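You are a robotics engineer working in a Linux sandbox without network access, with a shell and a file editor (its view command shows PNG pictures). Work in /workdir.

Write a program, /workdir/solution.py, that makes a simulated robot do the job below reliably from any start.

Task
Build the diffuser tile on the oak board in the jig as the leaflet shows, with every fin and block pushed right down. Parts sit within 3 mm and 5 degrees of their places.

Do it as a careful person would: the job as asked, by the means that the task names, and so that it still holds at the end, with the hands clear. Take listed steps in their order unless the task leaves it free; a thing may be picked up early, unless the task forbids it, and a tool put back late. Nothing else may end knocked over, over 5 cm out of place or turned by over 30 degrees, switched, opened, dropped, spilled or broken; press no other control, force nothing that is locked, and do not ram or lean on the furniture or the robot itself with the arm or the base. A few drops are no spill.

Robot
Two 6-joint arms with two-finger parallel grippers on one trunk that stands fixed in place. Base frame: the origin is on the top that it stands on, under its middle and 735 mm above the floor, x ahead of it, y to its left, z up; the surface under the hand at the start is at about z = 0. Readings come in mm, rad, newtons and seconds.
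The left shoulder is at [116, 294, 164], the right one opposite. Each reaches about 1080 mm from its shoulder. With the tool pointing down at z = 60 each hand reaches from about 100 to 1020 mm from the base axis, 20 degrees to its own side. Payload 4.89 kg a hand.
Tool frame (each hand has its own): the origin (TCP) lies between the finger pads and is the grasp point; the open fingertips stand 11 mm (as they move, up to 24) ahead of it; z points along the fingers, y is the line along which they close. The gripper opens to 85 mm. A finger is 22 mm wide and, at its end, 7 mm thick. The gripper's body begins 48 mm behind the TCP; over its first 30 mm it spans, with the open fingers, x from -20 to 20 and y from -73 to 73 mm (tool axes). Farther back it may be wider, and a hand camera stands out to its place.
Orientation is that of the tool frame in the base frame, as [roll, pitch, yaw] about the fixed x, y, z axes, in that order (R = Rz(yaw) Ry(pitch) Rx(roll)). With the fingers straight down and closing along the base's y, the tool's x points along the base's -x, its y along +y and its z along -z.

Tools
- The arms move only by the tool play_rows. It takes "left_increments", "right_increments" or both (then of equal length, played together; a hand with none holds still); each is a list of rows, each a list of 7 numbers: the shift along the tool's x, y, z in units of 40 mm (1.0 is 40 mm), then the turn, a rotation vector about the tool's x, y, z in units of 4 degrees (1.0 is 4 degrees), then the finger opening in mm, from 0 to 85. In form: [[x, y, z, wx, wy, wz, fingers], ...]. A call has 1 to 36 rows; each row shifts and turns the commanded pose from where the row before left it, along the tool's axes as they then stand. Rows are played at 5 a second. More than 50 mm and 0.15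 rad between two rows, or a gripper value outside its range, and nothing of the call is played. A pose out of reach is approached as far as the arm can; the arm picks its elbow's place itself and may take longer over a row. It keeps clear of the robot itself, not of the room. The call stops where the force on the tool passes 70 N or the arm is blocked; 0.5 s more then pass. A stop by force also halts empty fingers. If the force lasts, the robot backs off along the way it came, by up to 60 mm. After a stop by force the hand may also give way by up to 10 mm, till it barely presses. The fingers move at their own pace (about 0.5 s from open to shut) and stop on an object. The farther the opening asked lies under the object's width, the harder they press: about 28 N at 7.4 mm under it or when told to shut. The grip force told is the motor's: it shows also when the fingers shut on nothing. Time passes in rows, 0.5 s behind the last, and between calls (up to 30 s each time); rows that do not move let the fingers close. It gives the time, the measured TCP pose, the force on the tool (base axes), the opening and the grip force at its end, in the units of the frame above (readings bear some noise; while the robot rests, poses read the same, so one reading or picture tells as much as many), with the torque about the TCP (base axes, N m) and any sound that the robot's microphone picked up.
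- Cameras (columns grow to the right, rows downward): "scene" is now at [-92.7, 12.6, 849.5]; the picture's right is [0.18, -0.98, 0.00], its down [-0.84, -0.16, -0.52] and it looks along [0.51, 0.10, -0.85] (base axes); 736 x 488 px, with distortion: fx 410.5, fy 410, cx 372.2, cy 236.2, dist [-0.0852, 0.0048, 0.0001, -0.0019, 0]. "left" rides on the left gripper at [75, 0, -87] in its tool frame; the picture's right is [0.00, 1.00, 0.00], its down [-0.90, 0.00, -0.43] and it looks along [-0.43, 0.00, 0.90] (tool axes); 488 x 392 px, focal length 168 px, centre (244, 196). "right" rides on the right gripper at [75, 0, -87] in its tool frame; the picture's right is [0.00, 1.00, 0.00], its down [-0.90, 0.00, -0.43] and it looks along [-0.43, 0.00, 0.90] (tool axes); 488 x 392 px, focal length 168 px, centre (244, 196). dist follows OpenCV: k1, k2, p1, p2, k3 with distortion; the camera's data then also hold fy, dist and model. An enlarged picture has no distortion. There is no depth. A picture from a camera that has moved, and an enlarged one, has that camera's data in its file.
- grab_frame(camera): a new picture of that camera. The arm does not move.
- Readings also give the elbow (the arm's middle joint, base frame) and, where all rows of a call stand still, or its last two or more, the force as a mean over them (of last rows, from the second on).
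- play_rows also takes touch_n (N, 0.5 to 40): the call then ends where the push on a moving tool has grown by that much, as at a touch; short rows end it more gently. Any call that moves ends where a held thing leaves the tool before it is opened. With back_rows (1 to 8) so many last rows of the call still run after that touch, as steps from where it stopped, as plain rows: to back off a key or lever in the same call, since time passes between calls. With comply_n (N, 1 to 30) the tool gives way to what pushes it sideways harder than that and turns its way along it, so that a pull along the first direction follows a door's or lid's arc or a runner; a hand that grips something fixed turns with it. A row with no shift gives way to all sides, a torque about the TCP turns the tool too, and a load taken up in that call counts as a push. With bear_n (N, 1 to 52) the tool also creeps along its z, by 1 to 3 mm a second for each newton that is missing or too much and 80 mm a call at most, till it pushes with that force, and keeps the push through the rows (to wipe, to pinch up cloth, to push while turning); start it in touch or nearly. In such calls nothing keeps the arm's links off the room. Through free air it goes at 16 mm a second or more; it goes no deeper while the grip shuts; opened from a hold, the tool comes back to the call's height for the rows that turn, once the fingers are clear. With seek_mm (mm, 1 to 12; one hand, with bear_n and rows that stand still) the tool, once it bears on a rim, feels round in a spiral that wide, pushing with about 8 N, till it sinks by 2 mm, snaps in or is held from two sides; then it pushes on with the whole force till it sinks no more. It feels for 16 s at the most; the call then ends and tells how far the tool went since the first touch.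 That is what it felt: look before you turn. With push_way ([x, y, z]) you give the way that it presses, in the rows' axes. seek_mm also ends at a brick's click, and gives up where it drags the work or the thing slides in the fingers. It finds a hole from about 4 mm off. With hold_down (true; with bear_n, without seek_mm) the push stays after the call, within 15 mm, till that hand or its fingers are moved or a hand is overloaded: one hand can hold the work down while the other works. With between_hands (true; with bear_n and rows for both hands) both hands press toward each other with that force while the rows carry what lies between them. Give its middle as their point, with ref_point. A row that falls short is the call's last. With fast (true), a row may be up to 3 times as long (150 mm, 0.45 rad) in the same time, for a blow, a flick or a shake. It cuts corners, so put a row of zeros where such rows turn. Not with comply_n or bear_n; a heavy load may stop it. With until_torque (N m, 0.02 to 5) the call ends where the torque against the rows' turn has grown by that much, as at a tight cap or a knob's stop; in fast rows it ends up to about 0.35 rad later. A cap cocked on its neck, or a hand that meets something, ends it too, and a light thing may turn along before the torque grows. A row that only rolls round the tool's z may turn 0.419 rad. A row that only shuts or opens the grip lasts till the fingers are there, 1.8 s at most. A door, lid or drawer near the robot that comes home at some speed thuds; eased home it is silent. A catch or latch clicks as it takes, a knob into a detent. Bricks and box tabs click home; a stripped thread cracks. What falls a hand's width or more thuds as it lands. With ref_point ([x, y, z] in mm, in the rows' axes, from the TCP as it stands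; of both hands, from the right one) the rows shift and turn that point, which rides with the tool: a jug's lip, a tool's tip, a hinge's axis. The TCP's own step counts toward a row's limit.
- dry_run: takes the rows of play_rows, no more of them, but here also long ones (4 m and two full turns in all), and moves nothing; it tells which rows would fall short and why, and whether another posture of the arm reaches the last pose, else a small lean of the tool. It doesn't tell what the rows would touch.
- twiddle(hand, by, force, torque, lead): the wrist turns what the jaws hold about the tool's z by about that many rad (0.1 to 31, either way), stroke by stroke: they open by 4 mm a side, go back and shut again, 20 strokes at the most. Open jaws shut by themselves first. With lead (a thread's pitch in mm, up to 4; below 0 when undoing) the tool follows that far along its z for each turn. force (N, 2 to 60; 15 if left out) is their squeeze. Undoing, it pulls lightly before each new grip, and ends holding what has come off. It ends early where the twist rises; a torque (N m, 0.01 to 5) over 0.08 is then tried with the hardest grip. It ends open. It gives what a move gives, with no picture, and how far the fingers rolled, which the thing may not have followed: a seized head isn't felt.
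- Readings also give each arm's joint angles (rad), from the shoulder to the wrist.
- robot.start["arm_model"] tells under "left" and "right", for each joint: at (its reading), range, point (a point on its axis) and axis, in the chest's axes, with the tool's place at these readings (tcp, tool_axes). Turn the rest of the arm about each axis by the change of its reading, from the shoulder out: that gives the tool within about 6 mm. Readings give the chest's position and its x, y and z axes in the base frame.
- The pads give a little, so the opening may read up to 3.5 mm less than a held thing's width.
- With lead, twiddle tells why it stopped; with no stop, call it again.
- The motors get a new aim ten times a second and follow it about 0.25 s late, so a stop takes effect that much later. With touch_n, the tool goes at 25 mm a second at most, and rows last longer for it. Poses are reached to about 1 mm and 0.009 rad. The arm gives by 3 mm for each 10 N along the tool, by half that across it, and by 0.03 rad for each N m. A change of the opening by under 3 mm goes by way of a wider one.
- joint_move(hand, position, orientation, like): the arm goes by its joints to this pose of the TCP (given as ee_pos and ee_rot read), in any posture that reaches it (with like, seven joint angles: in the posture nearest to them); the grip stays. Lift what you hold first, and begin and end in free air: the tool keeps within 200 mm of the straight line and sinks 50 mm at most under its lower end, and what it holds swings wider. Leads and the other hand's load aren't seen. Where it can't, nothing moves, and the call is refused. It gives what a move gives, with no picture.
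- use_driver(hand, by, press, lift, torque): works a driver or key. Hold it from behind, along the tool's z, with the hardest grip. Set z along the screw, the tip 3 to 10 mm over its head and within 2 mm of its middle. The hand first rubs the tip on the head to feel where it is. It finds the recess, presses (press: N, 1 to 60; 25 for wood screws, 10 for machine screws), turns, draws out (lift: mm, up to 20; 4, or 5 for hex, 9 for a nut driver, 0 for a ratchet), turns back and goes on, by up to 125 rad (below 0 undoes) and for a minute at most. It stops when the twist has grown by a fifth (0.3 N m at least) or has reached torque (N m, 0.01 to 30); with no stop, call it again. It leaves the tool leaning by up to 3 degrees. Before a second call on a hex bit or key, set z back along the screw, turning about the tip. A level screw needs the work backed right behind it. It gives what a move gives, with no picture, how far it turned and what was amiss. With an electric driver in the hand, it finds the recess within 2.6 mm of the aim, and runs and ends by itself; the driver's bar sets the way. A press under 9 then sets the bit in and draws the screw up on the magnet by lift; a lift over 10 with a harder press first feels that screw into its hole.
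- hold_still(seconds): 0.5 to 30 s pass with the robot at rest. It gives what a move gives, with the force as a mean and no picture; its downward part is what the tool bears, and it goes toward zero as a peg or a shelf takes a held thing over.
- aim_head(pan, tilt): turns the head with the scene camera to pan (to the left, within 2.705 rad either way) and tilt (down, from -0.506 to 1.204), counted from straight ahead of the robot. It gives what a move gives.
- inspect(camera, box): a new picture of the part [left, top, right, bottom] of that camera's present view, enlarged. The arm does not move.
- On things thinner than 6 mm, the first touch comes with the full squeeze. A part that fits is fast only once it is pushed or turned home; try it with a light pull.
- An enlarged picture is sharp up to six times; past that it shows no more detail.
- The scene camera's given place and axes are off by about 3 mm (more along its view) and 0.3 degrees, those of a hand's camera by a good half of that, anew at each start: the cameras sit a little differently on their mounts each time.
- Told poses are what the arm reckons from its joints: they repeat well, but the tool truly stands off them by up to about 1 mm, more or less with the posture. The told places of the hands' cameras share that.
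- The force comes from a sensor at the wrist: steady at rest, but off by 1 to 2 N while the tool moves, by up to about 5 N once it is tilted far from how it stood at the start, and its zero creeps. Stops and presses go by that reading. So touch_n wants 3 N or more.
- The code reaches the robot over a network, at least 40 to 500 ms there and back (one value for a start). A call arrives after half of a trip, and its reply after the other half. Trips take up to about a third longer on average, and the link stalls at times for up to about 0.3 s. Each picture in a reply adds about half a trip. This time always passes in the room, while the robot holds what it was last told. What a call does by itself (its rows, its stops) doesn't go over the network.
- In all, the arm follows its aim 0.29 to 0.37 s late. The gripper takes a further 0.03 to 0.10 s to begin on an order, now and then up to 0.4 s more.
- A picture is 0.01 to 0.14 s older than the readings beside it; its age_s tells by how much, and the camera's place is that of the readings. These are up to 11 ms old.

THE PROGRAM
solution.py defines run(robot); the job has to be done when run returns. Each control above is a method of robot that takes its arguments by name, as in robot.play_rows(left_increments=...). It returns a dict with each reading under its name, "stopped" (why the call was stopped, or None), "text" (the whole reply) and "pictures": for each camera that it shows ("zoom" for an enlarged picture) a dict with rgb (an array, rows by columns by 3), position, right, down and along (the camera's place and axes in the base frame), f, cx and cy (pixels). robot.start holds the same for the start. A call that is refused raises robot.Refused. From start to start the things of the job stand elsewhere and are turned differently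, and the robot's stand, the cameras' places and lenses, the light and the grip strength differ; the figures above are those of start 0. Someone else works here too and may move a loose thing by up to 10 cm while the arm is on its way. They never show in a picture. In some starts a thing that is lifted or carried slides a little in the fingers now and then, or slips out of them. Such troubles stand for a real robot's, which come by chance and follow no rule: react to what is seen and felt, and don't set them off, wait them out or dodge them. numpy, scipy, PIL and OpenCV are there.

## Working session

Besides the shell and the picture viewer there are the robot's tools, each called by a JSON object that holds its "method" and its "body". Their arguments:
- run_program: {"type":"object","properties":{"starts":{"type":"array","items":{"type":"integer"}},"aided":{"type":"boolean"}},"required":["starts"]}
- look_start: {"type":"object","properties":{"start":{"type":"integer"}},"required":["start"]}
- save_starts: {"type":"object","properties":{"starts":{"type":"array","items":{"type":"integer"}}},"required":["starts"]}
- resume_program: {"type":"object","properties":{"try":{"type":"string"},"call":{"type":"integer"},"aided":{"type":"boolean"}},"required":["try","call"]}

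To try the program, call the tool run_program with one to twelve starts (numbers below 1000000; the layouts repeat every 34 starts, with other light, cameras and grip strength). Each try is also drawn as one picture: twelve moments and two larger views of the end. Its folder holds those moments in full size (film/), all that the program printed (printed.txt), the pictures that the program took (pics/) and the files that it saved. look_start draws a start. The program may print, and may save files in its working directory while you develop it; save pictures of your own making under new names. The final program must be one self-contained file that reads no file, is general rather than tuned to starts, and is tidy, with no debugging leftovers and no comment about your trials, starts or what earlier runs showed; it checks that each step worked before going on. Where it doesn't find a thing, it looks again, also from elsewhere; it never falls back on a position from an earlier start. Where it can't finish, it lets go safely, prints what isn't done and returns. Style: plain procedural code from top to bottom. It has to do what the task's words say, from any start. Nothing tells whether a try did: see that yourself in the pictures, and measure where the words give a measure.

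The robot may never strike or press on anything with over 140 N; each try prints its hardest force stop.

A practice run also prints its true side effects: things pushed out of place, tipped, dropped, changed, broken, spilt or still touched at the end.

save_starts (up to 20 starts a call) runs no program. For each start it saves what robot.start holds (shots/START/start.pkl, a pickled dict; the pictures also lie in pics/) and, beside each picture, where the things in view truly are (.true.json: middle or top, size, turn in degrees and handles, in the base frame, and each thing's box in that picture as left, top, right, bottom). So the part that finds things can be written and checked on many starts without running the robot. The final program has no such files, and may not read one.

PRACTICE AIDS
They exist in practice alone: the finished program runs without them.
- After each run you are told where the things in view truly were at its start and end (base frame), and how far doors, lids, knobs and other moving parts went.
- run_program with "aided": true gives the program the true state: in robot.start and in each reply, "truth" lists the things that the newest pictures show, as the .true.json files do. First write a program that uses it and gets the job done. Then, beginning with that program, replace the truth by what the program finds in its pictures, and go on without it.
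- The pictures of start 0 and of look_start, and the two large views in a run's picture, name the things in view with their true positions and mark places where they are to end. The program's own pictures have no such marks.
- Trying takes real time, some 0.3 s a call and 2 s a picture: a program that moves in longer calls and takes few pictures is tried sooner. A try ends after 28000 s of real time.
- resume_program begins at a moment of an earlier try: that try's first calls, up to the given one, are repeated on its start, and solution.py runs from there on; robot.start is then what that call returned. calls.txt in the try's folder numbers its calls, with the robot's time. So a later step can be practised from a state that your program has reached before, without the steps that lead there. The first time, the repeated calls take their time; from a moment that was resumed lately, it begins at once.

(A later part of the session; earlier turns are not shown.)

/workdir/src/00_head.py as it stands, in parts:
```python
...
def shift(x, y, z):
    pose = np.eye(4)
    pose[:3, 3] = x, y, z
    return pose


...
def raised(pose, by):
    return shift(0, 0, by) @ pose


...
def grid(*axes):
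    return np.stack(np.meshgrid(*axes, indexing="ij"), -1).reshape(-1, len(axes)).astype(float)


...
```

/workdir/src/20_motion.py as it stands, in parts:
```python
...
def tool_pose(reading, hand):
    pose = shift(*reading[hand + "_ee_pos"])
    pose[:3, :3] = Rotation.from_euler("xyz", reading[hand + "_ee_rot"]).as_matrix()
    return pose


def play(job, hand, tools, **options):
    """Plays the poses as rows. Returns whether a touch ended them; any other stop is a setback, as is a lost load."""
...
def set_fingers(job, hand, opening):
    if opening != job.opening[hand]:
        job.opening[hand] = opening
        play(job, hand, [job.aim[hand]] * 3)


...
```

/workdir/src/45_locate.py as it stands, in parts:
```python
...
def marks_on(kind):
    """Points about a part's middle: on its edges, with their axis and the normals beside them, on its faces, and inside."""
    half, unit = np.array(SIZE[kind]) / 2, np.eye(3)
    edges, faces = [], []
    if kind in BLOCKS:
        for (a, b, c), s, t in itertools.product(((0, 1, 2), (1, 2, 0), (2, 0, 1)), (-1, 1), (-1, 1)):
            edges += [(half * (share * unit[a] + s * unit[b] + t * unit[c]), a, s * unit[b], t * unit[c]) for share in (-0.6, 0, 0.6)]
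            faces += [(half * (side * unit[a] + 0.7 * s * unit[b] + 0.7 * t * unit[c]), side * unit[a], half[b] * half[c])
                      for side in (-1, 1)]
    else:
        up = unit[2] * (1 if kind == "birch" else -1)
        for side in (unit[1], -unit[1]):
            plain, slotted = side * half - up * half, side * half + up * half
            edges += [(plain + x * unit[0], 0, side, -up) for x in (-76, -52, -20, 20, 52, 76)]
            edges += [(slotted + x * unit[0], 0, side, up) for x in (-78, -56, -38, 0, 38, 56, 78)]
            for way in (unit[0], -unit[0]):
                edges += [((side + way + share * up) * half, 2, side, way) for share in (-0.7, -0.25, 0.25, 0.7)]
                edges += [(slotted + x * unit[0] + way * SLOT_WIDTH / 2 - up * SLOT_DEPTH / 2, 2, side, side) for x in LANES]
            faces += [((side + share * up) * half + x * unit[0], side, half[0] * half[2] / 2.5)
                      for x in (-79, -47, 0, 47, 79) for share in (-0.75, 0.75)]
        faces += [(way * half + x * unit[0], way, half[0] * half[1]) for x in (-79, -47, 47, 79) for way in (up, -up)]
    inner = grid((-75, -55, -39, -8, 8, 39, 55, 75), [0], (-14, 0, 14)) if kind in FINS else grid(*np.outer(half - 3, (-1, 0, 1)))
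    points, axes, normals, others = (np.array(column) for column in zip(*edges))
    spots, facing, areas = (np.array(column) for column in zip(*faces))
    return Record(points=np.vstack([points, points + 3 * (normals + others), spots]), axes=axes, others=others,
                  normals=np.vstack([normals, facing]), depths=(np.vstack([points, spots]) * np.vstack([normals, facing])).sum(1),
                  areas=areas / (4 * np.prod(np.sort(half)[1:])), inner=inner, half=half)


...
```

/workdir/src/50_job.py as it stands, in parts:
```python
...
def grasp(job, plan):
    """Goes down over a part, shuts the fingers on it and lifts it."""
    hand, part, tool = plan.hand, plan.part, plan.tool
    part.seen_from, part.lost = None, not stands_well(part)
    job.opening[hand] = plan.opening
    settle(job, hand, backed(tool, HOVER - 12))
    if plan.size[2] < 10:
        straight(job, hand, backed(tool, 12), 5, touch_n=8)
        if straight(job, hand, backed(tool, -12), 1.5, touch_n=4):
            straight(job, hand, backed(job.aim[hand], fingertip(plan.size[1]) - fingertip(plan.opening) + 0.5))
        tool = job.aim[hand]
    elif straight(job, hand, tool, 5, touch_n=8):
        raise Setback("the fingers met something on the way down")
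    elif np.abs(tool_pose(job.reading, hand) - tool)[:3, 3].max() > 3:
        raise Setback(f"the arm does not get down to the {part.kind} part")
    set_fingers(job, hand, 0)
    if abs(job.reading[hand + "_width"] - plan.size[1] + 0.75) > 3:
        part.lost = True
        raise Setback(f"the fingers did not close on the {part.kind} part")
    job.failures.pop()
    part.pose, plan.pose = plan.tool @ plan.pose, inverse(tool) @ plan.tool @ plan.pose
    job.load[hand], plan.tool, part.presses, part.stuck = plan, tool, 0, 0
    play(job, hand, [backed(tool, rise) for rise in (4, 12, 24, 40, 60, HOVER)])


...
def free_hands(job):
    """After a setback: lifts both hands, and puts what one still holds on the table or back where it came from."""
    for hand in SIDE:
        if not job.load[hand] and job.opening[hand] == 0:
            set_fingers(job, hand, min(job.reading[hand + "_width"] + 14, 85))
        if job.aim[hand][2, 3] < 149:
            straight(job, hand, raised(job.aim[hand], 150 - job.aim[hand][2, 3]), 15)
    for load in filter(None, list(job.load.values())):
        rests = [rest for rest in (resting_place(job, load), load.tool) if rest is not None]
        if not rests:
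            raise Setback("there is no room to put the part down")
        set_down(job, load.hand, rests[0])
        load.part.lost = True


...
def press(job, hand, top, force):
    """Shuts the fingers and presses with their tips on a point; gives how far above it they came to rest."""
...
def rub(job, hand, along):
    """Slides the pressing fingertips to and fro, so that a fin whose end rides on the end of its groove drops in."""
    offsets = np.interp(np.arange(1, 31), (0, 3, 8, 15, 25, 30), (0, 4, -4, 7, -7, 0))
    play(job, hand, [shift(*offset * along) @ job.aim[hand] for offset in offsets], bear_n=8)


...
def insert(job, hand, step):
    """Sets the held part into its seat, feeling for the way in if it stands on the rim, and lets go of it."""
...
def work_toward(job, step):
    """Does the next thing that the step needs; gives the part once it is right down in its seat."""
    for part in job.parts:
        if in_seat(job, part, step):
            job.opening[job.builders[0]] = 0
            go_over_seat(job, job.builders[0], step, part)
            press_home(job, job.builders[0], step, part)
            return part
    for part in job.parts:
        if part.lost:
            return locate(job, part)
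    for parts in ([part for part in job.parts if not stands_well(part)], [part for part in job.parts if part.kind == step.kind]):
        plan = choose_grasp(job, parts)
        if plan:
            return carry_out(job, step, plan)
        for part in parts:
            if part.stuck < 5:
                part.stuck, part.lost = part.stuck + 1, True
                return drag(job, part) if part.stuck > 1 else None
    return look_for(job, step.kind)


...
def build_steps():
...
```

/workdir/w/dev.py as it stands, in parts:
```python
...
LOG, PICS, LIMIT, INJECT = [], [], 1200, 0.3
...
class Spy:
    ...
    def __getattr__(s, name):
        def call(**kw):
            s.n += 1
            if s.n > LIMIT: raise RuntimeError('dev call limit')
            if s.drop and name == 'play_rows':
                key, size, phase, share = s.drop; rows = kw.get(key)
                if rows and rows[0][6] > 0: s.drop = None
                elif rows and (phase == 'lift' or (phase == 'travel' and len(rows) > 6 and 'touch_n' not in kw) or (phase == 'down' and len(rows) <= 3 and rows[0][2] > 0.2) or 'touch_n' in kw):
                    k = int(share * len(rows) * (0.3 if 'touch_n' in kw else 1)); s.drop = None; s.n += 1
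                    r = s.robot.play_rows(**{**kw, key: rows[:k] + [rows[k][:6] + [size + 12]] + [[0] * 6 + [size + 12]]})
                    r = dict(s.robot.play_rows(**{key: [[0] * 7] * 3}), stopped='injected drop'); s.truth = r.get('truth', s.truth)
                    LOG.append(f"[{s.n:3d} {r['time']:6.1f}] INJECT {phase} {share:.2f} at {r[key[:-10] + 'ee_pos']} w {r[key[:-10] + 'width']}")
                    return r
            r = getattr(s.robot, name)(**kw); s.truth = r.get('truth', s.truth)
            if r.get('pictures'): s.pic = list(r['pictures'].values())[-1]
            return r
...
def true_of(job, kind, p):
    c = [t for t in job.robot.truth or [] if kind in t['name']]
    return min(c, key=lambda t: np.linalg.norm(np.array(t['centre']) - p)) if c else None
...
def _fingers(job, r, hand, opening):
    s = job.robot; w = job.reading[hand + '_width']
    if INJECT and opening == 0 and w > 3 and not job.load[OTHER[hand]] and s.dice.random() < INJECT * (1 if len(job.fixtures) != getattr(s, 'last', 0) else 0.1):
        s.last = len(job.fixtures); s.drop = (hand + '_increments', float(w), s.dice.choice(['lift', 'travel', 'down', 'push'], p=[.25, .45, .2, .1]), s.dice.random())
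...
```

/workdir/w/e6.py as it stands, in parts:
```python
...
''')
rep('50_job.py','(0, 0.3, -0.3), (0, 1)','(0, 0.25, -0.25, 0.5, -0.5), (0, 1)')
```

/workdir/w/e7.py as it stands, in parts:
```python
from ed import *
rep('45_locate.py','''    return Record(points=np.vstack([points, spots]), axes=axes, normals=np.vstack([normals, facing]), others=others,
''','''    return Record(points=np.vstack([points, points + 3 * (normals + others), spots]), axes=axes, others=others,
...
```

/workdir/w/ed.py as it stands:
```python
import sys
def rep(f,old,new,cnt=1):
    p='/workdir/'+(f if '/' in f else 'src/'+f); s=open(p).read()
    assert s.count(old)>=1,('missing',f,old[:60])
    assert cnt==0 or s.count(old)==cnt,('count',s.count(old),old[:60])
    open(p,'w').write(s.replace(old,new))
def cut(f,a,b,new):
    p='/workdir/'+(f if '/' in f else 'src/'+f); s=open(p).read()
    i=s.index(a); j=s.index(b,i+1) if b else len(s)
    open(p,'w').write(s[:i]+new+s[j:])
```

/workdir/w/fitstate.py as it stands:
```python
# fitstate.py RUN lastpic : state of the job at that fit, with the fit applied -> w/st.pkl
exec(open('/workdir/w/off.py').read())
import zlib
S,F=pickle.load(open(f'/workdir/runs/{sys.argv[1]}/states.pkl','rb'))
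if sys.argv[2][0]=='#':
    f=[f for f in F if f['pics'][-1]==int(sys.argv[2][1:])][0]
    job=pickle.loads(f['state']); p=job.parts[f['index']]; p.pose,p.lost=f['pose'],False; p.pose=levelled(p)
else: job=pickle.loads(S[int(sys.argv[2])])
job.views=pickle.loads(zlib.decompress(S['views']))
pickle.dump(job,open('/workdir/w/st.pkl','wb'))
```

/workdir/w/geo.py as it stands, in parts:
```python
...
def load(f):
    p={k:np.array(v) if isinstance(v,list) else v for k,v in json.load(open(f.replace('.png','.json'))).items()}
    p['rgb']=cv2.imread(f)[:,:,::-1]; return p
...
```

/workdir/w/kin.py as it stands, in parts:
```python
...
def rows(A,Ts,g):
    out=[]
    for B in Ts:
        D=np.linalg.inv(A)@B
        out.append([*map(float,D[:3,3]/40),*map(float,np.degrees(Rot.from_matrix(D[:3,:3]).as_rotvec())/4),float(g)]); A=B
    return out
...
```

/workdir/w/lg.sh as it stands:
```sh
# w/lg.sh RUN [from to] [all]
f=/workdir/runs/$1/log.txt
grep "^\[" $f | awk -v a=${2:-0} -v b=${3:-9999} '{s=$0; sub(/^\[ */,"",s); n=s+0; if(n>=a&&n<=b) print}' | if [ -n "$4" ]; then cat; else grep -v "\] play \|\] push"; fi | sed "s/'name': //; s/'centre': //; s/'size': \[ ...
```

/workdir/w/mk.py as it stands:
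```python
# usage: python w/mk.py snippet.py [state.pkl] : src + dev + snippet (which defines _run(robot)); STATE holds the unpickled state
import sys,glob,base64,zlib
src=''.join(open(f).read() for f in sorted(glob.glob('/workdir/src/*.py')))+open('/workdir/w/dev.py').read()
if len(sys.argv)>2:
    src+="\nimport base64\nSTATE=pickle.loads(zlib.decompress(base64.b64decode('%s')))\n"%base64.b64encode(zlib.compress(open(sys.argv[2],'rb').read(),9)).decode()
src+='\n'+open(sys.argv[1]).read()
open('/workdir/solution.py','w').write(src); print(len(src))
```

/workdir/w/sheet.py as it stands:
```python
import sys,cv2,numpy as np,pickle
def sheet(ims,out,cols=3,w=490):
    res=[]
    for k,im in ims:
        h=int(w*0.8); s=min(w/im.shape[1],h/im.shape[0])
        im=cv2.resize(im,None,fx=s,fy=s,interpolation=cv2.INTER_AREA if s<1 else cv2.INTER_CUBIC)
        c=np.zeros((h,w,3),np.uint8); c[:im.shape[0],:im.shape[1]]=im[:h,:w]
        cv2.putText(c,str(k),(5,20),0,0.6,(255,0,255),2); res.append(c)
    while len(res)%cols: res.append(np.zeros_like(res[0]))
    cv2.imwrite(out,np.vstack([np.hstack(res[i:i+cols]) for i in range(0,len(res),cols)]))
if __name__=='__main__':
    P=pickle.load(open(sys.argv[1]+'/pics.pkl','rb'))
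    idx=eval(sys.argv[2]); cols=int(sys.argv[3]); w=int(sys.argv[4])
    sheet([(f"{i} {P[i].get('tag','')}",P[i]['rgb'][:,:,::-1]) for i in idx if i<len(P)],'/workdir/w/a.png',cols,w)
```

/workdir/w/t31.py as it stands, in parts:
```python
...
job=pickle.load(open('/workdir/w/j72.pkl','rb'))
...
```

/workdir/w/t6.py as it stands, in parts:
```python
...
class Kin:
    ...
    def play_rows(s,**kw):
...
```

```bash
cd /workdir; ls runs | tr '\n' ' '
```

```text
002_start1 004_start9 005_start21 005_start25 005_start3 005_start4 005_start40 005_start55 006_start9 007_start0 008_start0 009_start0 010_start0 011_start34 011_start37 011_start38 011_start43 011_start44 011_start55 011_start59 011_start61 012_start0 013_start68 013_start71 013_start93 013_start95 014_start0 014_start101 014_start68 014_start71 014_start72 014_start78 014_start83 014_start93 015_start0 015_start105 015_start112 015_start114 015_start129 015_start72 015_start83 015_start89 016_start72 017_start72 018_start137 018_start140 018_start143 018_start146 018_start157 018_start163 019_start146 020_start139 020_start141 020_start148 020_start151 020_start161 020_start169 020_start174 020_start177 
```

```bash
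cd /workdir; cat src/30_vision.py src/40_survey.py
```

```text
# ---------------------------------------------------------------- seeing

MOUNT = np.array([[0, -0.9026, -0.4305, 75], [1, 0, 0, 0], [0, -0.4305, 0.9026, -86.6], [0, 0, 0, 1]])
UNSEEN, UNKNOWN, TABLE, CARD, WOOD = range(5)
SHADE = {"birch": WOOD, "walnut": WOOD, "yellow": 5, "teal": 6, "red": 7}
TABLE_TINT = np.array([0.81, 1.0, 1.2])


def project(view, points, mount=None):
    local = carry(inverse(view.tool @ (view.mount if mount is None else mount)), points)
    return local[..., :2] * (view.f / np.maximum(local[..., 2:], 1)) + view.centre


def table_tint(rgb):
    """The camera's colour cast, judged by the blue table; None where too little of it shows."""
    pixels = rgb.reshape(-1, 3) + 4.0
    blue = pixels[(pixels[:, 2] > 1.13 * pixels[:, 0]) & (pixels[:, 2] > 1.03 * pixels[:, 1]) & (pixels[:, 2] > 60)]
    return np.median(blue / blue[:, 1:2], 0) / TABLE_TINT if len(blue) > 8000 else None


def shades(rgb, tint):
    smooth = cv2.GaussianBlur(((rgb + 4.0) / tint / 255).astype(np.float32), (0, 0), 0.7)
    hue, strength, light = cv2.split(cv2.cvtColor(smooth, cv2.COLOR_RGB2HSV))
    hue = (hue + 75) % 360 - 75
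    rules = ((UNKNOWN, light < 0.07), (CARD, (strength < 0.15) & (light > 0.5)),
             (TABLE, (hue > 200) & (hue < 235) & (strength > 0.18)),
             (SHADE["teal"], (hue > 160) & (hue <= 200) & (strength > 0.24)),
             (SHADE["red"], (hue < 14) & (strength > 0.25)),
             (SHADE["yellow"], (hue > 38.5) & (hue < 60) & (strength > 0.55)),
             (WOOD, (hue > 0) & (hue < 62) & (strength > 0.15)))
    return np.select([rule for _, rule in rules], [shade for shade, _ in rules], UNKNOWN).astype(np.uint8)


def look(job, hand, window=None):
    """A picture from a hand's camera, with each pixel sorted by colour and the robot blanked out."""
    if window:
        picture = job.robot.inspect(camera=hand, box=list(window))["pictures"]["zoom"]
    else:
        picture = job.robot.grab_frame(camera=hand)["pictures"][hand]
    rgb = np.asarray(picture["rgb"])
    tint = None if window else table_tint(rgb)
    if tint is not None:
        job.tints[hand].append(tint)
    view = Record(rgb=rgb, tool=tool_pose(job.reading, hand), mount=job.mount[hand], f=picture["f"],
                  centre=np.array([picture["cx"], picture["cy"]]) - 0.5,
                  shades=shades(rgb, np.median(job.tints[hand] or [np.ones(3)], 0)))
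    rows, columns = np.indices(rgb.shape[:2])
    across, down = np.abs(columns - view.centre[0]) / view.f, (rows - view.centre[1]) / view.f
    view.shades[(down > 0.06) & ((across > (job.reading[hand + "_width"] / 2 - 2) / 135) | (down > 0.55))] = UNSEEN
    balls = np.vstack([standing_balls(job, hand)[:LINK_BALLS - 2], standing_balls(job, OTHER[hand]), *map(pedestal, SIDE)])
    balls = balls[carry(inverse(view.tool @ view.mount), balls[:, :3])[:, 2] > 1.5 * balls[:, 3]]
    view.shades[silhouettes(view, [ball[:3] + WAYS * ball[3] * 1.3 for ball in balls])] = UNSEEN
    return view


def silhouettes(view, bodies):
    """Marks the pixels that any of these convex bodies, each given by its corners, takes up."""
    marks = np.zeros(view.shades.shape, np.uint8)
    for corners in bodies:
        cv2.fillConvexPoly(marks, cv2.convexHull(np.clip(project(view, corners), -9000, 9000).astype(np.int32)), 1)
    return marks > 0


def swollen(thing, margin):
    return carry(thing.pose, (thing.corners[:, None] + margin * WAYS).reshape(-1, 3))


def shades_at(views, points):
    found = []
    for view in views:
        pixel = np.clip(project(view, points) + 1.5, 0, np.array(view.shades.shape[::-1]) + 1).astype(int)
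        found.append(np.pad(view.shades, 1)[pixel[..., 1], pixel[..., 0]])
    return np.array(found)


def match(views, pattern, places):
    """How well a pattern fits at each (x, y, yaw): its inside has its colour, and some view sees past its outline."""
    def seen(points):
        cos, sin = np.cos(places[:, 2:]), np.sin(places[:, 2:])
        x, y, z = points.T
        return shades_at(views, np.stack(np.broadcast_arrays(places[:, :1] + cos * x - sin * y,
                                                             places[:, 1:2] + sin * x + cos * y, z), -1))

    inside, around = seen(pattern.inside), seen(pattern.around)
    filled = np.isin(inside, pattern.shades).sum(0) / np.maximum((inside != UNSEEN).sum(0), 1)
    hollow = (inside == TABLE).sum(0) > 0.27 * (inside != UNSEEN).sum(0)
    free = np.where((around == TABLE).any(0), 1, 0.6 * ~np.isin(around, [UNSEEN, *pattern.shades]).all(0))
    in_view = [np.maximum((shown != UNSEEN).any(0).mean(1), 0.7) for shown in (inside, around)]
    return np.mean(filled * ~hollow, 1) / in_view[0] * (1 - np.mean(hollow, 1)) * np.mean(free, 1) / in_view[1]


def refine(views, pattern, place):
    """Climbs from a rough (x, y, yaw) to the best fit nearby."""
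    steps = grid(*[np.arange(-2, 3)] * 3) * (1, 1, 1 / np.abs(pattern.around[:, :2]).max())
    for stride in pattern.stride * np.array([0.5, 0.35, 0.2, 0.1, 0.05]):
        places = place + steps * stride
        scores = match(views, pattern, places)
        place = places[scores.argmax()] if stride > 0.3 * pattern.stride else places[scores > scores.max() - 2e-3].mean(0)
    return Record(score=scores.max(), pose=spot(place[0], place[1], 0, place[2]))


def search(views, pattern, middle, extent, count=1):
    """The best separate fits of a pattern within extent (x, y) either way of a pose, the best first."""
    places = carry(middle, grid(*[np.arange(-half, half + 1, pattern.stride) for half in extent], [0])) * (1, 1, 0)
    core = shades_at(views, places[:, None] + ring(3 * pattern.stride, 3 * pattern.stride, pattern.inside[:, 2].mean(), 2))
    places = places[np.isin(core, pattern.shades).sum((0, 2)) > 0.12 * (core != UNSEEN).sum((0, 2))]
    turns = np.arange(0, pattern.symmetry, 1.2 * pattern.stride / np.abs(pattern.around[:, :2]).max())
    scores = np.concatenate([match(views, pattern, places + (0, 0, yaw)) for yaw in turns])
    places = np.vstack([places + (0, 0, yaw) for yaw in turns])
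    fits = []
    while len(fits) < 4 + 4 * count and np.any(scores > 0.05):
        rough = places[scores.argmax()]
        fits.append(refine(views, pattern, rough))
        alike = np.cos((places[:, 2] - rough[2]) * 2 * np.pi / pattern.symmetry) > 0
        scores[alike & (np.hypot(*(places - rough)[:, :2].T) < pattern.apart / 2)] = 0
    kept = []
    for fit in sorted(fits, key=lambda fit: -fit.score):
        if fit.score > pattern.least and all(distance(fit.pose, other.pose) > pattern.apart for other in kept):
            kept.append(fit)
    return kept[:count]


def ring(length, width, height, count):
    """Points along the four sides of a rectangle."""
    along = np.linspace(-0.4, 0.4, count)
    return np.vstack([grid(along * length, (-width / 2, width / 2), [height]),
                      grid((-length / 2, length / 2), along * width, [height])])


def leaflet_pattern():
    def on_card(across, up):
        x, share = grid(across, up).T
        return np.c_[x, -97 + 151 * share, 265 * share]

    up = np.linspace(0.1, 0.95, 6)
    inside = np.vstack([ring(400, 175, 1, 5), on_card((-200, 200), up), on_card(np.linspace(-160, 160, 7), (0.05, 0.85, 0.95))])
    around = np.vstack([ring(445, 220, 0, 6), on_card((-222, 222), up), on_card(np.linspace(-190, 190, 7), (1.05, 1.2))])
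    return Record(inside=inside, around=around, shades=[CARD], stride=24, symmetry=2 * np.pi, apart=330, least=0.25)


def board_pattern():
    return Record(inside=np.vstack([ring(182, 182, BOARD_TOP, 6), ring(90, 90, BOARD_TOP, 2)]),
                  around=np.vstack([ring(150, 204, BOARD_TOP, 6)[:12], ring(204, 150, BOARD_TOP, 6)[12:]]),
                  shades=[WOOD, SHADE["yellow"]], stride=10, symmetry=np.pi / 2, apart=100, least=0.72)


def rack_pattern():
    lanes = (np.arange(4) - 1.5) * RACK_PITCH
    inside = np.vstack([grid((-78, -60, -40, 0, 40, 60, 78), lanes, [36]), grid((-45, 0, 45), (-36, 0, 36), [RACK_FLOOR])])
    around = np.vstack([grid((-75, 75), (-72, -36, 0, 36, 72), (25, 42)), grid((-92, 92), lanes, [36]),
                        grid((-45, -15, 15, 45), (-76, 76), [10])])
    return Record(inside=inside, around=around, shades=[WOOD, SHADE["yellow"], SHADE["red"]], stride=8, symmetry=np.pi,
                  apart=140, least=0.62)


def block_pattern(kind, size, gaps):
    """A block that takes up this length, width and height, probed at these gaps from its faces."""
    length, width, height = size
    inside = [ring(length - 2 * gap, width - 2 * gap, z, 3) for gap in gaps for z in (gap, height - gap)]
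    around = [ring(length + 2 * gap, width + 2 * gap, z, 3) for gap in gaps for z in (0, height)]
    return Record(inside=np.vstack(inside), around=np.vstack(around), shades=[SHADE[kind]], stride=6,
                  symmetry=np.pi / 2 if length == width else np.pi, apart=38, least=0.25)


def fin_pattern(top):
    """A standing fin, told by the end at its -x, which overhangs the table."""
    end = np.array([-82, -80, -77, -64])
    return Record(inside=np.vstack([grid(end, (-2, -1, 1, 2), [top]), grid(np.linspace(-50, 80, 6), [0], [top])]),
                  around=np.vstack([grid(end, (-6, -4, 4, 6), [top]), grid((-90, -87, -85), (-1.5, 0, 1.5), [top])]),
                  shades=[UNKNOWN, CARD, WOOD, SHADE["yellow"], SHADE["red"]])


def outline(corners, spacing):
    """Points along a chain of corners, each paired with one just ahead of it."""
    pairs = []
    for a, b in zip(np.array(corners, float), np.array(corners[1:], float)):
        count = max(3, round(np.linalg.norm(b - a) / spacing))
        pairs += [(a + (b - a) * share, a + (b - a) * (share + 0.01)) for share in np.arange(1, count + 1) / (count + 1)]
    return np.array(pairs)


def nearest_edges(view, pairs, reach, signed):
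    """For pairs of pixels along edges: the sharpest step across each, its normal, and whether it is a clear one."""
    along = pairs[:, 1] - pairs[:, 0]
    along /= np.linalg.norm(along, axis=1, keepdims=True)
    normal = along[:, ::-1] * (-1, 1)
    offsets = np.arange(-reach - 1, reach + 1.1, 0.5)
    pixels = (pairs[:, :1] + normal[:, None] * offsets[:, None]).astype(np.float32)
    picture = cv2.GaussianBlur(view.rgb.astype(np.float32), (0, 0), 1.0)
    profile = np.mean([cv2.remap(picture, pixels + np.float32(aside * along[:, None]), None, cv2.INTER_LINEAR,
                                 borderMode=cv2.BORDER_REPLICATE) for aside in (-2, 0, 2)], 0)
    steps = profile[:, 2:] - profile[:, :-2]
    steps = steps.mean(2) if signed else np.linalg.norm(steps, axis=2) / np.sqrt(3)
    best = np.clip(steps.argmax(1), 1, steps.shape[1] - 2)
    before, peak, after = (steps[np.arange(len(best)), best + k] for k in (-1, 0, 1))
    offset = offsets[best + 1] + 0.25 * (before - after) / np.minimum(before - 2 * peak + after, -1e-6)
    inside = ((pairs[:, 0] > reach + 3) & (pairs[:, 0] < np.array(picture.shape[1::-1]) - reach - 3)).all(1)
    return pairs[:, 0] + normal * offset[:, None], normal, inside & (peak > 1.5) & (peak >= before) & (peak >= after)


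def fit_edges(views, pixels_of, numbers, stiffness, reaches, signed):
    """Adjusts numbers till the edges pixels_of(view, numbers) lie on the pictures' own; also gives how many then do."""
    expected = numbers.copy()

    def misses(trial):
        return [((pixels_of(view, trial)[:, 0] - found) * normal).sum(1) * clear
                for view, (found, normal, clear) in zip(views, edges)]

    for reach in reaches:
        edges = [nearest_edges(view, pixels_of(view, numbers), reach, signed) for view in views]
        numbers = least_squares(lambda trial: np.concatenate([*misses(trial), (trial - expected) * stiffness]),
                                numbers, loss="soft_l1", f_scale=reach / 6).x
    return numbers, np.mean([(np.abs(miss) < 1) & clear for miss, (_, _, clear) in zip(misses(numbers), edges)])


# ---------------------------------------------------------------- finding things

SURVEY_HEIGHT, CLOSE_WINDOW = 480, (114, 50, 374, 259)
LANES = (np.arange(4) - 1.5) * PITCH


def new_part(kind, pose):
    return Record(kind=kind, pose=pose, corners=box(*SIZE[kind]), seen_from=None, lost=False, misses=0, stuck=0, presses=0)


def without(things, thing):
    return [other for other in things if other is not thing]


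def hide_leaflets(job, views):
    for view in views:
        view.shades[silhouettes(view, [carry(leaflet, np.minimum(LEAFLET, (999, 54, 999))) for leaflet in job.leaflets])] = UNSEEN


def wood_as_yellow(job, view):
    """The view with whatever has the colour of wood, but lies away from all wooden things, taken for glaring yellow."""
    wooden = silhouettes(view, [swollen(thing, 5) for thing in job.fixtures + job.parts if thing.kind in ("board", "jig", "rack", *FINS)])
    return Record(**{**vars(view), "shades": np.where((view.shades == WOOD) & ~wooden, SHADE["yellow"], view.shades)})


def look_around(job):
    """Raises both hands where they stand and looks all round from there."""
    for hand in SIDE:
        straight(job, hand, shift(0, 0, max(SURVEY_HEIGHT - job.aim[hand][2, 3], 0)) @ job.aim[hand])
    views = []
    for hand in SIDE:
        stand = posture_of(hand, job.aim[hand])
        for roll in (2.9, 1.5, 0, -1.5):
            if follow(job, hand, np.r_[stand[:5], roll]):
                views.append(look(job, hand))
    return views


def go(job, hand, goal, also=()):
    """Travels to a pose once the other arm is out of the way of it and of the poses in also."""
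    ends = np.array([posture_of(hand, tool) for tool in (job.aim[hand], goal, *also)])
    make_way(job, hand, np.vstack([leg(ends[0], ends[1], 120), ends[1:]]))
    travel(job, hand, goal)


def look_from(job, hand, tool, window):
    """A picture from a pose of the tool; None if the hand does not get there."""
    job.opening[hand] = 85
    try:
        go(job, hand, tool)
    except Setback:
        return None
    return look(job, hand, window)


def look_at(job, point, favourite, height=400, aside=(0, 0), window=None):
    """A picture of a point, with the camera as nearly above it, or that far aside, as a hand gets; None if neither does."""
    options = []
    for hand in SIDE:
        now = posture_of(hand, job.aim[hand])
        postures = grid(np.arange(-1.9, 2, 0.1), np.arange(270, 860, 45), [height + HAND - 164], [0], [0], np.arange(-3, 4) * 0.8)
        cameras = skeleton(hand, postures)[1] @ MOUNT
        x, y, z = (inverse(cameras) @ np.r_[point, 1]).T[:3]
        cost = (np.linalg.norm(cameras[:, :2, 3] - point[:2] - aside, axis=1) + 150 * np.abs(y / z + 0.5)
                + 250 * (hand != favourite) + 10 * np.abs(postures[:, 5] - now[5]))
        framed = np.flatnonzero((np.abs(x) < (0.5 if window else 0.9) * z) & (y < -0.15 * z) & (y > -0.9 * z))
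        framed = framed[np.argsort(cost[framed])][:200]
        if len(framed):
            options += [(cost[k], hand, cameras[k]) for k in framed[clearance(job, hand, postures[framed], 85) > 20]]
    options.sort(key=lambda option: option[0])
    return next(filter(None, (look_from(job, hand, camera @ inverse(MOUNT), window) for _, hand, camera in options[:4])), None)


def find_fixtures(job, views):
    """Finds the leaflets, the board and the racks with their fins; returns whether all of them are there."""
    table = shift(520, 0, 0), (680, 850)
    job.leaflets = [fit.pose for fit in search(views, leaflet_pattern(), *table, 2)]
    job.fixtures = [Record(kind="leaflet", pose=pose, corners=(LEAFLET[:, None] + 12 * WAYS).reshape(-1, 3))
                    for pose in job.leaflets]
    boards = search(views, board_pattern(), *table)
    if not boards or not job.leaflets:
        return False
    behind = np.mean(job.leaflets, 0)[:3, 3] - boards[0].pose[:3, 3]
    job.board = max((boards[0].pose @ turn(0, 0, k * np.pi / 2) for k in range(4)), key=lambda pose: pose[:3, 1] @ behind)
    racks = [fit.pose for fit in search(views, rack_pattern(), job.board, (450, 350), 2)]
    job.fixtures += [Record(kind="board", pose=job.board, corners=box(190, 190, BOARD_TOP)),
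                     *(Record(kind="jig", pose=job.board @ shift(*corner), corners=box(40, 40, 10)) for corner in box(180, 180, 0)[::2]),
                     Record(kind="door", pose=job.board @ shift(DOOR - 200, 0, -100), corners=box(400, 4000, 2000))]
    job.room_behind = ROOM_BEHIND
    job.fixtures += [Record(kind="rack", pose=pose, corners=box(124, 128, 20)) for pose in racks]
    lanes = (np.arange(4) - 1.5) * RACK_PITCH
    racks.sort(key=lambda pose: -brightness(views, carry(pose, grid(np.linspace(-75, 75, 11), lanes, (30, 40)))))
    job.parts = [new_part(kind, pose @ shift(0, y, RACK_FLOOR)) for kind, pose in zip(FINS, racks) for y in lanes]
    return len(job.leaflets) == len(racks) == 2


def brightness(views, points):
    """How light the darker ones of these points look."""
    levels = []
    for view in views:
        pixels = project(view, points[~np.isin(shades_at([view], points)[0], (UNSEEN, TABLE, CARD))]).astype(int)
        levels += list(view.rgb[pixels[:, 1], pixels[:, 0], 1])
    return np.percentile(levels or [0], 20)


def find_blocks(job, views, middle, extent, gaps):
    """Brings what is known of the standing blocks up to date with what these pictures show around a pose; gives those seen."""
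    views, seen = [wood_as_yellow(job, view) for view in views], []
    for kind in BLOCKS:
        fits = search(views, block_pattern(kind, SIZE[kind], gaps), middle, extent, 6)
        fits = [fit for fit in fits if fit.score > 0.45 and on_table(job, fit.pose)
                and np.abs((inverse(job.board) @ fit.pose)[:2, 3]).max() > 100]
        for part in [part for part in job.parts if part.kind == kind]:
            bare = (shades_at(views, middle_of(part) + ring(24, 24, 0, 2)) == TABLE).any(0).mean() > 0.6
            if not stands_well(part):
                fits = [fit for fit in fits if distance(part.pose, fit.pose) > 50]
            elif bare or any(distance(part.pose, fit.pose) < 36 for fit in fits):
                job.parts = without(job.parts, part)
        seen += [new_part(kind, fit.pose) for fit in fits[:3]]
    job.parts += seen
    return seen


def find_fin(view, kind, guess):
    """The pose of a fin that stands near a guess whose -x is toward the camera; or None."""
    length, width, height = SIZE[kind]
    places = carry(guess, grid(np.arange(-20, 21), np.arange(-12, 13), [0])) * (1, 1, 0) + (0, 0, yaw_of(guess))
    scores = match([view], fin_pattern(guess[2, 3] + height), places)
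    if scores.max() < 0.6:
        return None
    x, y, yaw = places[scores > scores.max() - 0.01].mean(0)
    sides = np.vstack([outline([(-length / 2, side, height), (length / 2, side, height)], 4) for side in (-width / 2, width / 2)])
    end = outline([(-length / 2, side, height) for side in (-2.5, 2.5)], 0.7)

    def pose_of(numbers):
        return spot(x, y, guess[2, 3], yaw) @ spot(numbers[0] - 75, numbers[1], 0, numbers[2] / 80) @ shift(75, 0, 0)

    def fit(edges, numbers, stiffness, reaches):
        return fit_edges([view], lambda view, trial: project(view, carry(pose_of(trial), edges)), np.array(numbers),
                         np.array(stiffness), reaches, False)

    aligned = max((fit(sides, (0, 0, skew), (9, 3, 1), (3, 2, 2)) for skew in np.arange(-4.5, 4.6, 1.5)), key=lambda f: f[1])[0]
    return pose_of(fit(end, aligned, (0.1, 99, 99), (12, 3))[0])


def on_table(job, pose):
    """Whether a place lies on the table, in front of the leaflets' backs and not under the robot's shoulders."""
    x, y, _ = (inverse(job.board) @ pose)[:3, 3]
    return -400 < y < 300 and abs(x) < 625 and all(distance(pose, shift(*shoulder(hand))) > 85 for hand in SIDE)


def survey(job):
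    views = look_around(job)
    found = find_fixtures(job, views)
    for point in grid((500, 300, 700), (0, 250, -250), [0]):
        if not found:
            views += filter(None, [look_at(job, point, "left", SURVEY_HEIGHT)])
            found = find_fixtures(job, views)
    if not found:
        raise Setback("the board, the racks and the leaflets were not all found")
    for point in carry(job.board, grid((-400, 0, 400), [-20], [0])):
        views += filter(None, [look_at(job, point, "left" if point[1] > -60 else "right")])
    if not find_fixtures(job, views):
        raise Setback("the board, the racks and the leaflets were not all found")
    hide_leaflets(job, views)
    job.views = views
    find_blocks(job, views, job.board, (780, 480), (4, 7))


def calibrate(job, hand, height):
    """Fits the board's place and the camera's mount together, to the grooves as seen from all round; says if that worked."""
    tools = [job.board @ shift(0, 0, height) @ DOWN @ turn(0, 0, k * np.pi / 4) for k in range(8)]
    tools = sorted((tool for tool in tools if room_for(job, hand, [tool], 85) > 10), key=lambda tool: posture_of(hand, tool)[5])
    spread = np.linspace(0, len(tools) - 1, min(4, len(tools))).round().astype(int)
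    views = list(filter(None, [look_from(job, hand, tools[k], CLOSE_WINDOW) for k in spread]))
    if len(views) < 3:
        return False
    grooves = np.vstack([outline([(x, y + side, BOARD_TOP) for x, side in ((-84, -3.45), (84, -3.45), (84, 3.45), (-84, 3.45),
                                                                           (-84, -3.45))], 11) for y in LANES])

    def poses(numbers):
        mount = shift(*MOUNT[:3, 3] + numbers[4:7]) @ turn(*numbers[7:] / 200, 0) @ shift(*-MOUNT[:3, 3]) @ MOUNT
        return job.board @ spot(*numbers[:3], numbers[3] / 100), mount

    def pixels_of(view, numbers):
        board, mount = poses(numbers)
        return project(view, carry(board, grooves), mount)

    numbers, share = fit_edges(views, pixels_of, np.zeros(9), np.r_[0, 0, 0.5, 0, [0.2] * 5], (16, 12, 8, 5, 3, 3), True)
    if share < 0.5:
        return False
    board, job.mount[hand] = poses(numbers)
    job.boards[hand] = raised(board, np.clip(press(job, hand, board @ shift(0, 0, BOARD_TOP), 12), -2, 2))
    straight(job, hand, raised(job.aim[hand], 80))
    return True
```

```bash
cd /workdir; cat w/t23.py; cat w/off.py | head -50; W=170 sh w/lg.sh 020_start148 125 175 all
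```

```text
from off import *
import re
def wire(im,v,part_pose,kind,c):
    u=project(v,carry(part_pose,box(*SIZE[kind])))
    for a in range(8):
        for b in (1,2,4):
            if not a&b: cv2.line(im,tuple((u[a]*8).astype(int)),tuple((u[a|b]*8).astype(int)),c,1,cv2.LINE_AA,3)
    t=project(v,carry(part_pose,np.array([0,0,SIZE[kind][2]]))); cv2.circle(im,tuple(t.astype(int)),3,c,-1)
if __name__=='__main__':
  ims=[]
  for run,idx,kind,guess in (('014_start83',(21,22),'birch',spot(578,6,20,0)),('014_start0',(53,),'red',spot(301,36,0,1.4))):
    P=load_run(run); S=list(itertools.takewhile(lambda p:not p['window'],P))
    job=newjob(); V=[view_of(job,p) for p in S]; find_fixtures(job,V); hide_leaflets(job,V); find_blocks(job,V,job.board,(780,480),(4,7))
    job.parts=[p for p in job.parts if distance(p.pose,guess)>30]
    part=new_part(kind,guess); job.parts.append(part); W=[view2(P[k]) for k in idx]; t0=time.time()
    pose,score=fit_part(job,W,part); part.pose=pose
    print(run,score,middle_of(part),np.degrees(np.arccos(pose[2,2])),time.time()-t0)
    for v in W:
        im=v.rgb[:,:,::-1].copy(); wire(im,v,pose,kind,(0,255,0)); ims.append((run,im))
        ims.append(('e',np.dstack([np.uint8(255*(np.min(v.gaps,0)==0)),np.uint8(np.clip(v.colour[1:-1,1:-1],0,1)*160),np.uint8(np.clip(-v.colour[1:-1,1:-1],0,1)*100)])))
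  sheet(ims,'a.png',3,540)
import sys,pickle,glob,time
src=''.join(open(f).read() for f in sorted(glob.glob('/workdir/src/*.py')))
exec(compile(src,'src','exec'))
sys.path.insert(0,'/workdir/w')
from sheet import sheet
np.set_printoptions(precision=1,suppress=True,linewidth=170)
COL=np.array([[0,0,0],[90,90,90],[160,90,40],[255,255,255],[60,130,190],[0,255,255],[160,200,0],[0,0,255],[255,0,255]],np.uint8)
class Fake:
    def grab_frame(s,camera): return {'pictures':{camera:s.p}}
    def inspect(s,camera,box): return {'pictures':{'zoom':s.p}}
def newjob():
    return Record(robot=Fake(),tints={h:[] for h in SIDE},mount={h:MOUNT for h in SIDE},opening={h:85 for h in SIDE},load={h:None for h in SIDE},fixtures=[],parts=[],aim={},failures=[],searches=0,boards={},room_behind=TABLE_BEHIND)
def view_of(job,p):
    job.robot.p=p; job.reading=p['r']; job.aim={h:tool_pose(p['r'],h) for h in SIDE}
    return look(job,p['hand'],None if p['f']<170 else (0,0,1,1))
def draw(im,v,pts,c):
    for u in project(v,pts): 
        if abs(u).max()<5000: cv2.circle(im,(int(u[0]*8),int(u[1]*8)),8,c,-1,cv2.LINE_AA,3)
def truths(P):
    T={}
    for p in P:
        for t in p.get('truth') or []: T[(t['name'],*np.round(np.array(t['centre'])/8))]=t
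    return list(T.values())
def load_run(run):
    P=pickle.load(open(glob.glob(f'/workdir/runs/{run}*/pics.pkl')[0],'rb'))
    for p in P: p['rgb']=cv2.imdecode(p['rgb'],1)[:,:,::-1].copy()
    return P
def view2(p):
    job=newjob(); job.mount[p['hand']]=p['mount']; job.tints[p['hand']]=[p['tint']]*9
    return view_of(job,p)
[125  261.3] look_closely PERTURB 2.2
[125  261.3] look_closely #23 l w(387.1,86.5,6.0,-96.4) err[0.1 2.5 0. ] -0
[129  270.2] play l (387.1,86.5,129.9,83.6)  true-held [-2.8  0.1  0.8] tilt 0 z[86.0, 126.0]
[129  270.2] grasp l walnut [167.   6.  40.] (387.1,86.5,49.9,83.6) tilt 0 open 28.0 gap 5 w 6.0 
[130  272.3] play l (600.5,74.9,143.4,89.9)  true-held [-2.1 -0.2  0.3] tilt 0 z[100.0, 140.0]
[131  273.2] play l (600.5,74.9,117.4,89.9)  true-held [-1.9 -0.4  1.1] tilt 0 z[73.0, 114.0]
[132  277.6] play l (601.1,74.6,73.4,89.9) touch true-held [-1.8 -0.3  0.5] tilt 6 z[20.0, 78.0]
[133  279.2] play l (601.2,74.1,71.9,90.0) touch true-held [-1.4 -0.2 -0. ] tilt 7 z[18.0, 78.0]
[134  280.6] play l (601.1,74.2,71.8,90.0) touch true-held [-1.4 -0.3 -0.1] tilt 7 z[18.0, 78.0]
[134  280.6] push left 12.4 f [ 0.4 -1.8  1.9]
[139  287.9] push tips 12.0 at 12
[141  291.4] push tips 11.9 at 25
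[143  294.7] push tips 11.0 at 38
[144  295.8] SETBACK in press_home the walnut fin 1 is not right down [('left', '(599.7,75.2,114.7,90.0)', 0.0)]
[152  307.4] fit_part #26 walnut score 0.22 mid [600.3  72.6  48.5] yaw -90 tilt 7 TRUE ([600.0, 72.0, 48.0], -90.0, 7)
[158  323.4] fit_part #29 walnut score 0.33 mid [529.4  48.7  37.2] yaw -0 tilt 179 TRUE ([600.0, 72.0, 48.0], -90.0, 7)
[164  336.9] fit_part #32 walnut score 0.33 mid [530.5  48.7  38.5] yaw -0 tilt 178 TRUE ([600.0, 72.0, 48.0], -90.0, 7)
[164  336.9] drag walnut to [530.5  48.7  38.5] TRUE {'walnut fin', [600.0, 72.0, 48.0], 'yaw': -90.0, 'tilt': 7, [18.0, 78.0]}
[170  350.9] fit_part #35 walnut score 0.32 mid [530.8  49.   37.2] yaw 180 tilt 178 TRUE ([600.0, 72.0, 48.0], -90.0, 7)
[170  350.9] drag walnut to [530.8  49.   37.2] TRUE {'walnut fin', [600.0, 72.0, 48.0], 'yaw': -90.0, 'tilt': 7, [18.0, 78.0]}
```

```bash
cd /workdir; cat > w/e1.py <<'E'
import sys; sys.path.insert(0,'/workdir/w')
from ed import *
rep('50_job.py','''            job.opening[job.builders[0]] = 0
            go_over_seat''','''            part.pose, job.opening[job.builders[0]] = job.board @ step.seat, 0
            go_over_seat''')
rep('45_locate.py','grid((-75, -55, -39, -8, 8, 39, 55, 75), [0], (-14, 0, 14))','grid((-77, -55, -39, -8, 8, 39, 55, 77), (-2, 2), (-13, 13))')
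rep('50_job.py','''    set_fingers(job, hand, 0)
    if abs(job.reading[hand + "_width"] - plan.size[1] + 0.75) > 3:''','''    set_fingers(job, hand, max(plan.size[1] - 12, 0))
    if abs(job.reading[hand + "_width"] - plan.size[1] + 0.75) > 3:''')
rep('50_job.py','''        if not job.load[hand] and job.opening[hand] == 0:
''','''        if not job.load[hand] and job.opening[hand] < job.reading[hand + "_width"] - 2:
''')
rep('w/dev.py',"if rows and rows[0][6] > 0: s.drop = None","if rows and rows[0][6] > size: s.drop = None")
rep('w/dev.py',"r = dict(s.robot.play_rows(**{key: [[0] * 7] * 3})","r = dict(s.robot.play_rows(**{key: [[0] * 6 + [rows[0][6]]] * 3})")
rep('w/dev.py',"if INJECT and opening == 0 and w > 3 and","if INJECT and opening < w - 3 and")
E
python w/e1.py; cat w/sn.py; python - <<'E'
import pickle
S,F=pickle.load(open('/workdir/runs/020_start148/states.pkl','rb')); print(list(S))
E
sed -n 128,146p runs/020_start148/calls.txt | cut -c1-200
```

```text
INJECT=0
def _run(robot):
    job=STATE; job.robot=robot; job.reading=robot.start
    part=[p for p in job.parts if lies_flat(p)][0]
    def show(tag):
        t=true_of(job,'birch',middle_of(part)); h='left'
        print(tag, np.array(job.reading[h+'_ee_pos']), np.round(np.degrees(job.reading[h+'_ee_rot']),1), 'w',job.reading[h+'_width'],'F',job.reading[h+'_ft_force'], t and (t['centre'],t['yaw'],t['tilt'],t['foot_top_z']))
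    plan=choose_grasp(job,[part]); hand,tool=plan.hand,plan.tool; print(hand,xyy(tool),plan.opening)
    job.opening[hand]=plan.opening; go(job,hand,backed(tool,HOVER),[tool]); settle(job,hand,backed(tool,HOVER-12))
    straight(job, hand, backed(tool, 12), 5, touch_n=8); show('above')
    print(straight(job, hand, backed(tool, -12), 1.5, touch_n=4)); show('touch')
    straight(job, hand, backed(job.aim[hand], fingertip(plan.size[1]) - fingertip(plan.opening) + 0.5)); show('backed')
    for w in (56,50,45,41,36,0):
        set_fingers(job,hand,w); show(w)
    straight(job,hand,raised(job.aim[hand],30),8); show('lift')
['views', 47, 70, 85, 100, 114, 129, 197, 224, 253, 282, 310, 334, 363, 389, 416, 440, 467, 494]
128 268.2 s play_rows
129 270.2 s play_rows
130 272.3 s play_rows
131 273.2 s play_rows
132 277.6 s play_rows
133 279.2 s play_rows
134 280.6 s play_rows
135 282.1 s play_rows
136 283.3 s play_rows
137 284.8 s play_rows
138 286.4 s play_rows
139 287.9 s play_rows
140 289.5 s play_rows
141 291.4 s play_rows
142 293.0 s play_rows
143 294.7 s play_rows
144 295.8 s play_rows
145 297.4 s play_rows
146 298.7 s play_rows
```

```bash
cd /workdir; python w/fitstate.py 020_start148 129; cat > w/sn.py <<'E'
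INJECT=0
def _run(robot):
    job=STATE; job.robot=robot; job.reading=robot.start; hand='left'
    job.load[hand]=None; job.opening[hand]=0; job.aim[hand]=tool_pose(job.reading,hand)
    step=build_steps()[4]; top = job.boards[hand] @ step.seat @ shift(0, 0, 40)
    def show(tag):
        t=true_of(job,'walnut',top[:3,3]); h='left'
        print(tag, np.array(job.reading[h+'_ee_pos']), 'F',job.reading[h+'_ft_force'], t and (t['centre'],t['yaw'],t['tilt'],t['foot_top_z']))
    for force in (12,25):
        rub(job,hand,top[:3,0]); show('rub')
        print(press(job,hand,top,force)); show('press')
    print([(t['name'],t['centre'],t['yaw'],t['tilt']) for t in robot.truth if 'birch' in t['name'] or 'board' in t['name']])
E
python w/mk.py w/sn.py w/st.pkl
```

```text
144360
```

{"method": "resume_program", "body": {"try": "020_start148", "call": 139, "aided": true}}

```text
start 148: the program ran to its end; ended at 308 s after 6 calls; force stops 0; side effects: df top0 is still touched; picture: runs/021_start148/film.png
truly, at the start (base frame, mm): birch fin middle [738.0, 106.0, 29.0], turned -170.0 degrees; walnut fin middle [387.0, 84.0, 26.0], turned -96.0 degrees; birch fin middle [744.0, 70.0, 29.0], turned -170.0 degrees; walnut fin middle [351.0, 88.0, 26.0], turned -96.0 degrees; birch fin middle [751.0, 35.0, 29.0], turned -170.0 degrees; walnut fin middle [316.0, 92.0, 26.0], turned -96.0 degrees; birch fin middle [757.0, 0.0, 29.0], turned -170.0 degrees; walnut fin middle [280.0, 96.0, 26.0], turned -96.0 degrees; medium teal block middle [174.0, 100.0, 23.0], turned 72.0 degrees; short yellow block middle [942.0, 135.0, 13.0], turned 158.0 degrees; tall red block middle [82.0, 170.0, 32.0], turned -177.0 degrees; short yellow block middle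 [911.0, -50.0, 13.0], turned -149.0 degrees; tall red block middle [216.0, 19.0, 32.0], turned 179.0 degrees; medium teal block middle [89.0, 46.0, 23.0], turned -163.0 degrees; tall red block middle [812.0, 194.0, 32.0], turned 150.0 degrees; medium teal block middle [309.0, 249.0, 23.0], turned -163.0 degrees
truly, at the end (base frame, mm): birch fin middle [531.0, 2.0, 35.0], turned -180.0 degrees; walnut fin middle [601.0, 72.0, 48.0], turned -90.0 degrees; birch fin middle [531.0, 49.0, 35.0], turned -180.0 degrees; walnut fin middle [351.0, 88.0, 26.0], turned -96.0 degrees; birch fin middle [531.0, 97.0, 35.0], turned -180.0 degrees; walnut fin middle [316.0, 92.0, 26.0], turned -96.0 degrees; birch fin middle [530.0, 147.0, 35.0], turned -180.0 degrees; walnut fin middle [280.0, 96.0, 26.0], turned -96.0 degrees; medium teal block middle [174.0, 100.0, 23.0], turned 72.0 degrees; short yellow block middle [942.0, 135.0, 13.0], turned 158.0 degrees; tall red block middle [82.0, 170.0, 32.0], turned -177.0 degrees; short yellow block middle [911.0, -50.0, 13.0], turned -149.0 degrees; tall red block middle [216.0, 19.0, 32.0], turned 179.0 degrees; medium teal block middle [89.0, 46.0, 23.0], turned -163.0 degrees; tall red block middle [812.0, 194.0, 32.0], turned 150.0 degrees; medium teal block middle [309.0, 249.0, 23.0], turned -163.0 degrees
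rub [600.5  77.   93.6] F [0.5, 2.1, 7.4] ([601.0, 71.0, 48.0], -90.0, 7, [18.0, 78.0])
12.099999999999994
press [600.9  74.2  93.6] F [0.7, -0.4, 2.6] ([601.0, 71.0, 48.0], -90.0, 7, [18.0, 78.0])
rub [600.6  73.9  93.4] F [1.0, 1.3, 6.7] ([601.0, 71.0, 48.0], -90.0, 7, [18.0, 78.0])
11.599999999999994
press [600.7  74.4  93.1] F [1.2, -0.4, 2.8] ([601.0, 72.0, 48.0], -90.0, 7, [18.0, 78.0])
[('birch fin', [531.0, 2.0, 35.0], -180.0, 8), ('birch fin', [531.0, 49.0, 35.0], -180.0, 7), ('birch fin', [531.0, 97.0, 35.0], -180.0, 4), ('birch fin', [530.0, 147.0, 35.0], -180.0, 3)]
calls 6 pics 0 [  6  307.7]
```

```bash
cd /workdir; cat > w/sn.py <<'E'
INJECT=0
def _run(robot):
    job=STATE; job.robot=robot; job.reading=robot.start; hand='left'
    job.aim[hand]=tool_pose(job.reading,hand)
    step=build_steps()[4]; top = job.boards[hand] @ step.seat @ shift(0, 0, 40)
    def show(tag):
        t=true_of(job,'walnut',top[:3,3]); h='left'
        print(tag, np.array(job.reading[h+'_ee_pos']), 'F',job.reading[h+'_ft_force'],'T',job.reading[h+'_ft_torque'], t and (t['centre'],t['yaw'],t['tilt'],t['foot_top_z']),[(t['centre'][1],t['tilt']) for t in robot.truth if 'birch' in t['name']])
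    a=job.aim[hand]; along=top[:3,0]
    for o0,o1 in ((0,-3),(-3,3),(3,-5),(-5,5),(5,0)):
        z=job.aim[hand][2,3]-a[2,3]
        play(job, hand, [raised(shift(*o * along) @ a,z) for o in np.r_[np.linspace(o0,o1,5),o1]], bear_n=8); show((o0,o1))
E
python w/mk.py w/sn.py w/st.pkl
```

```text
144423
```

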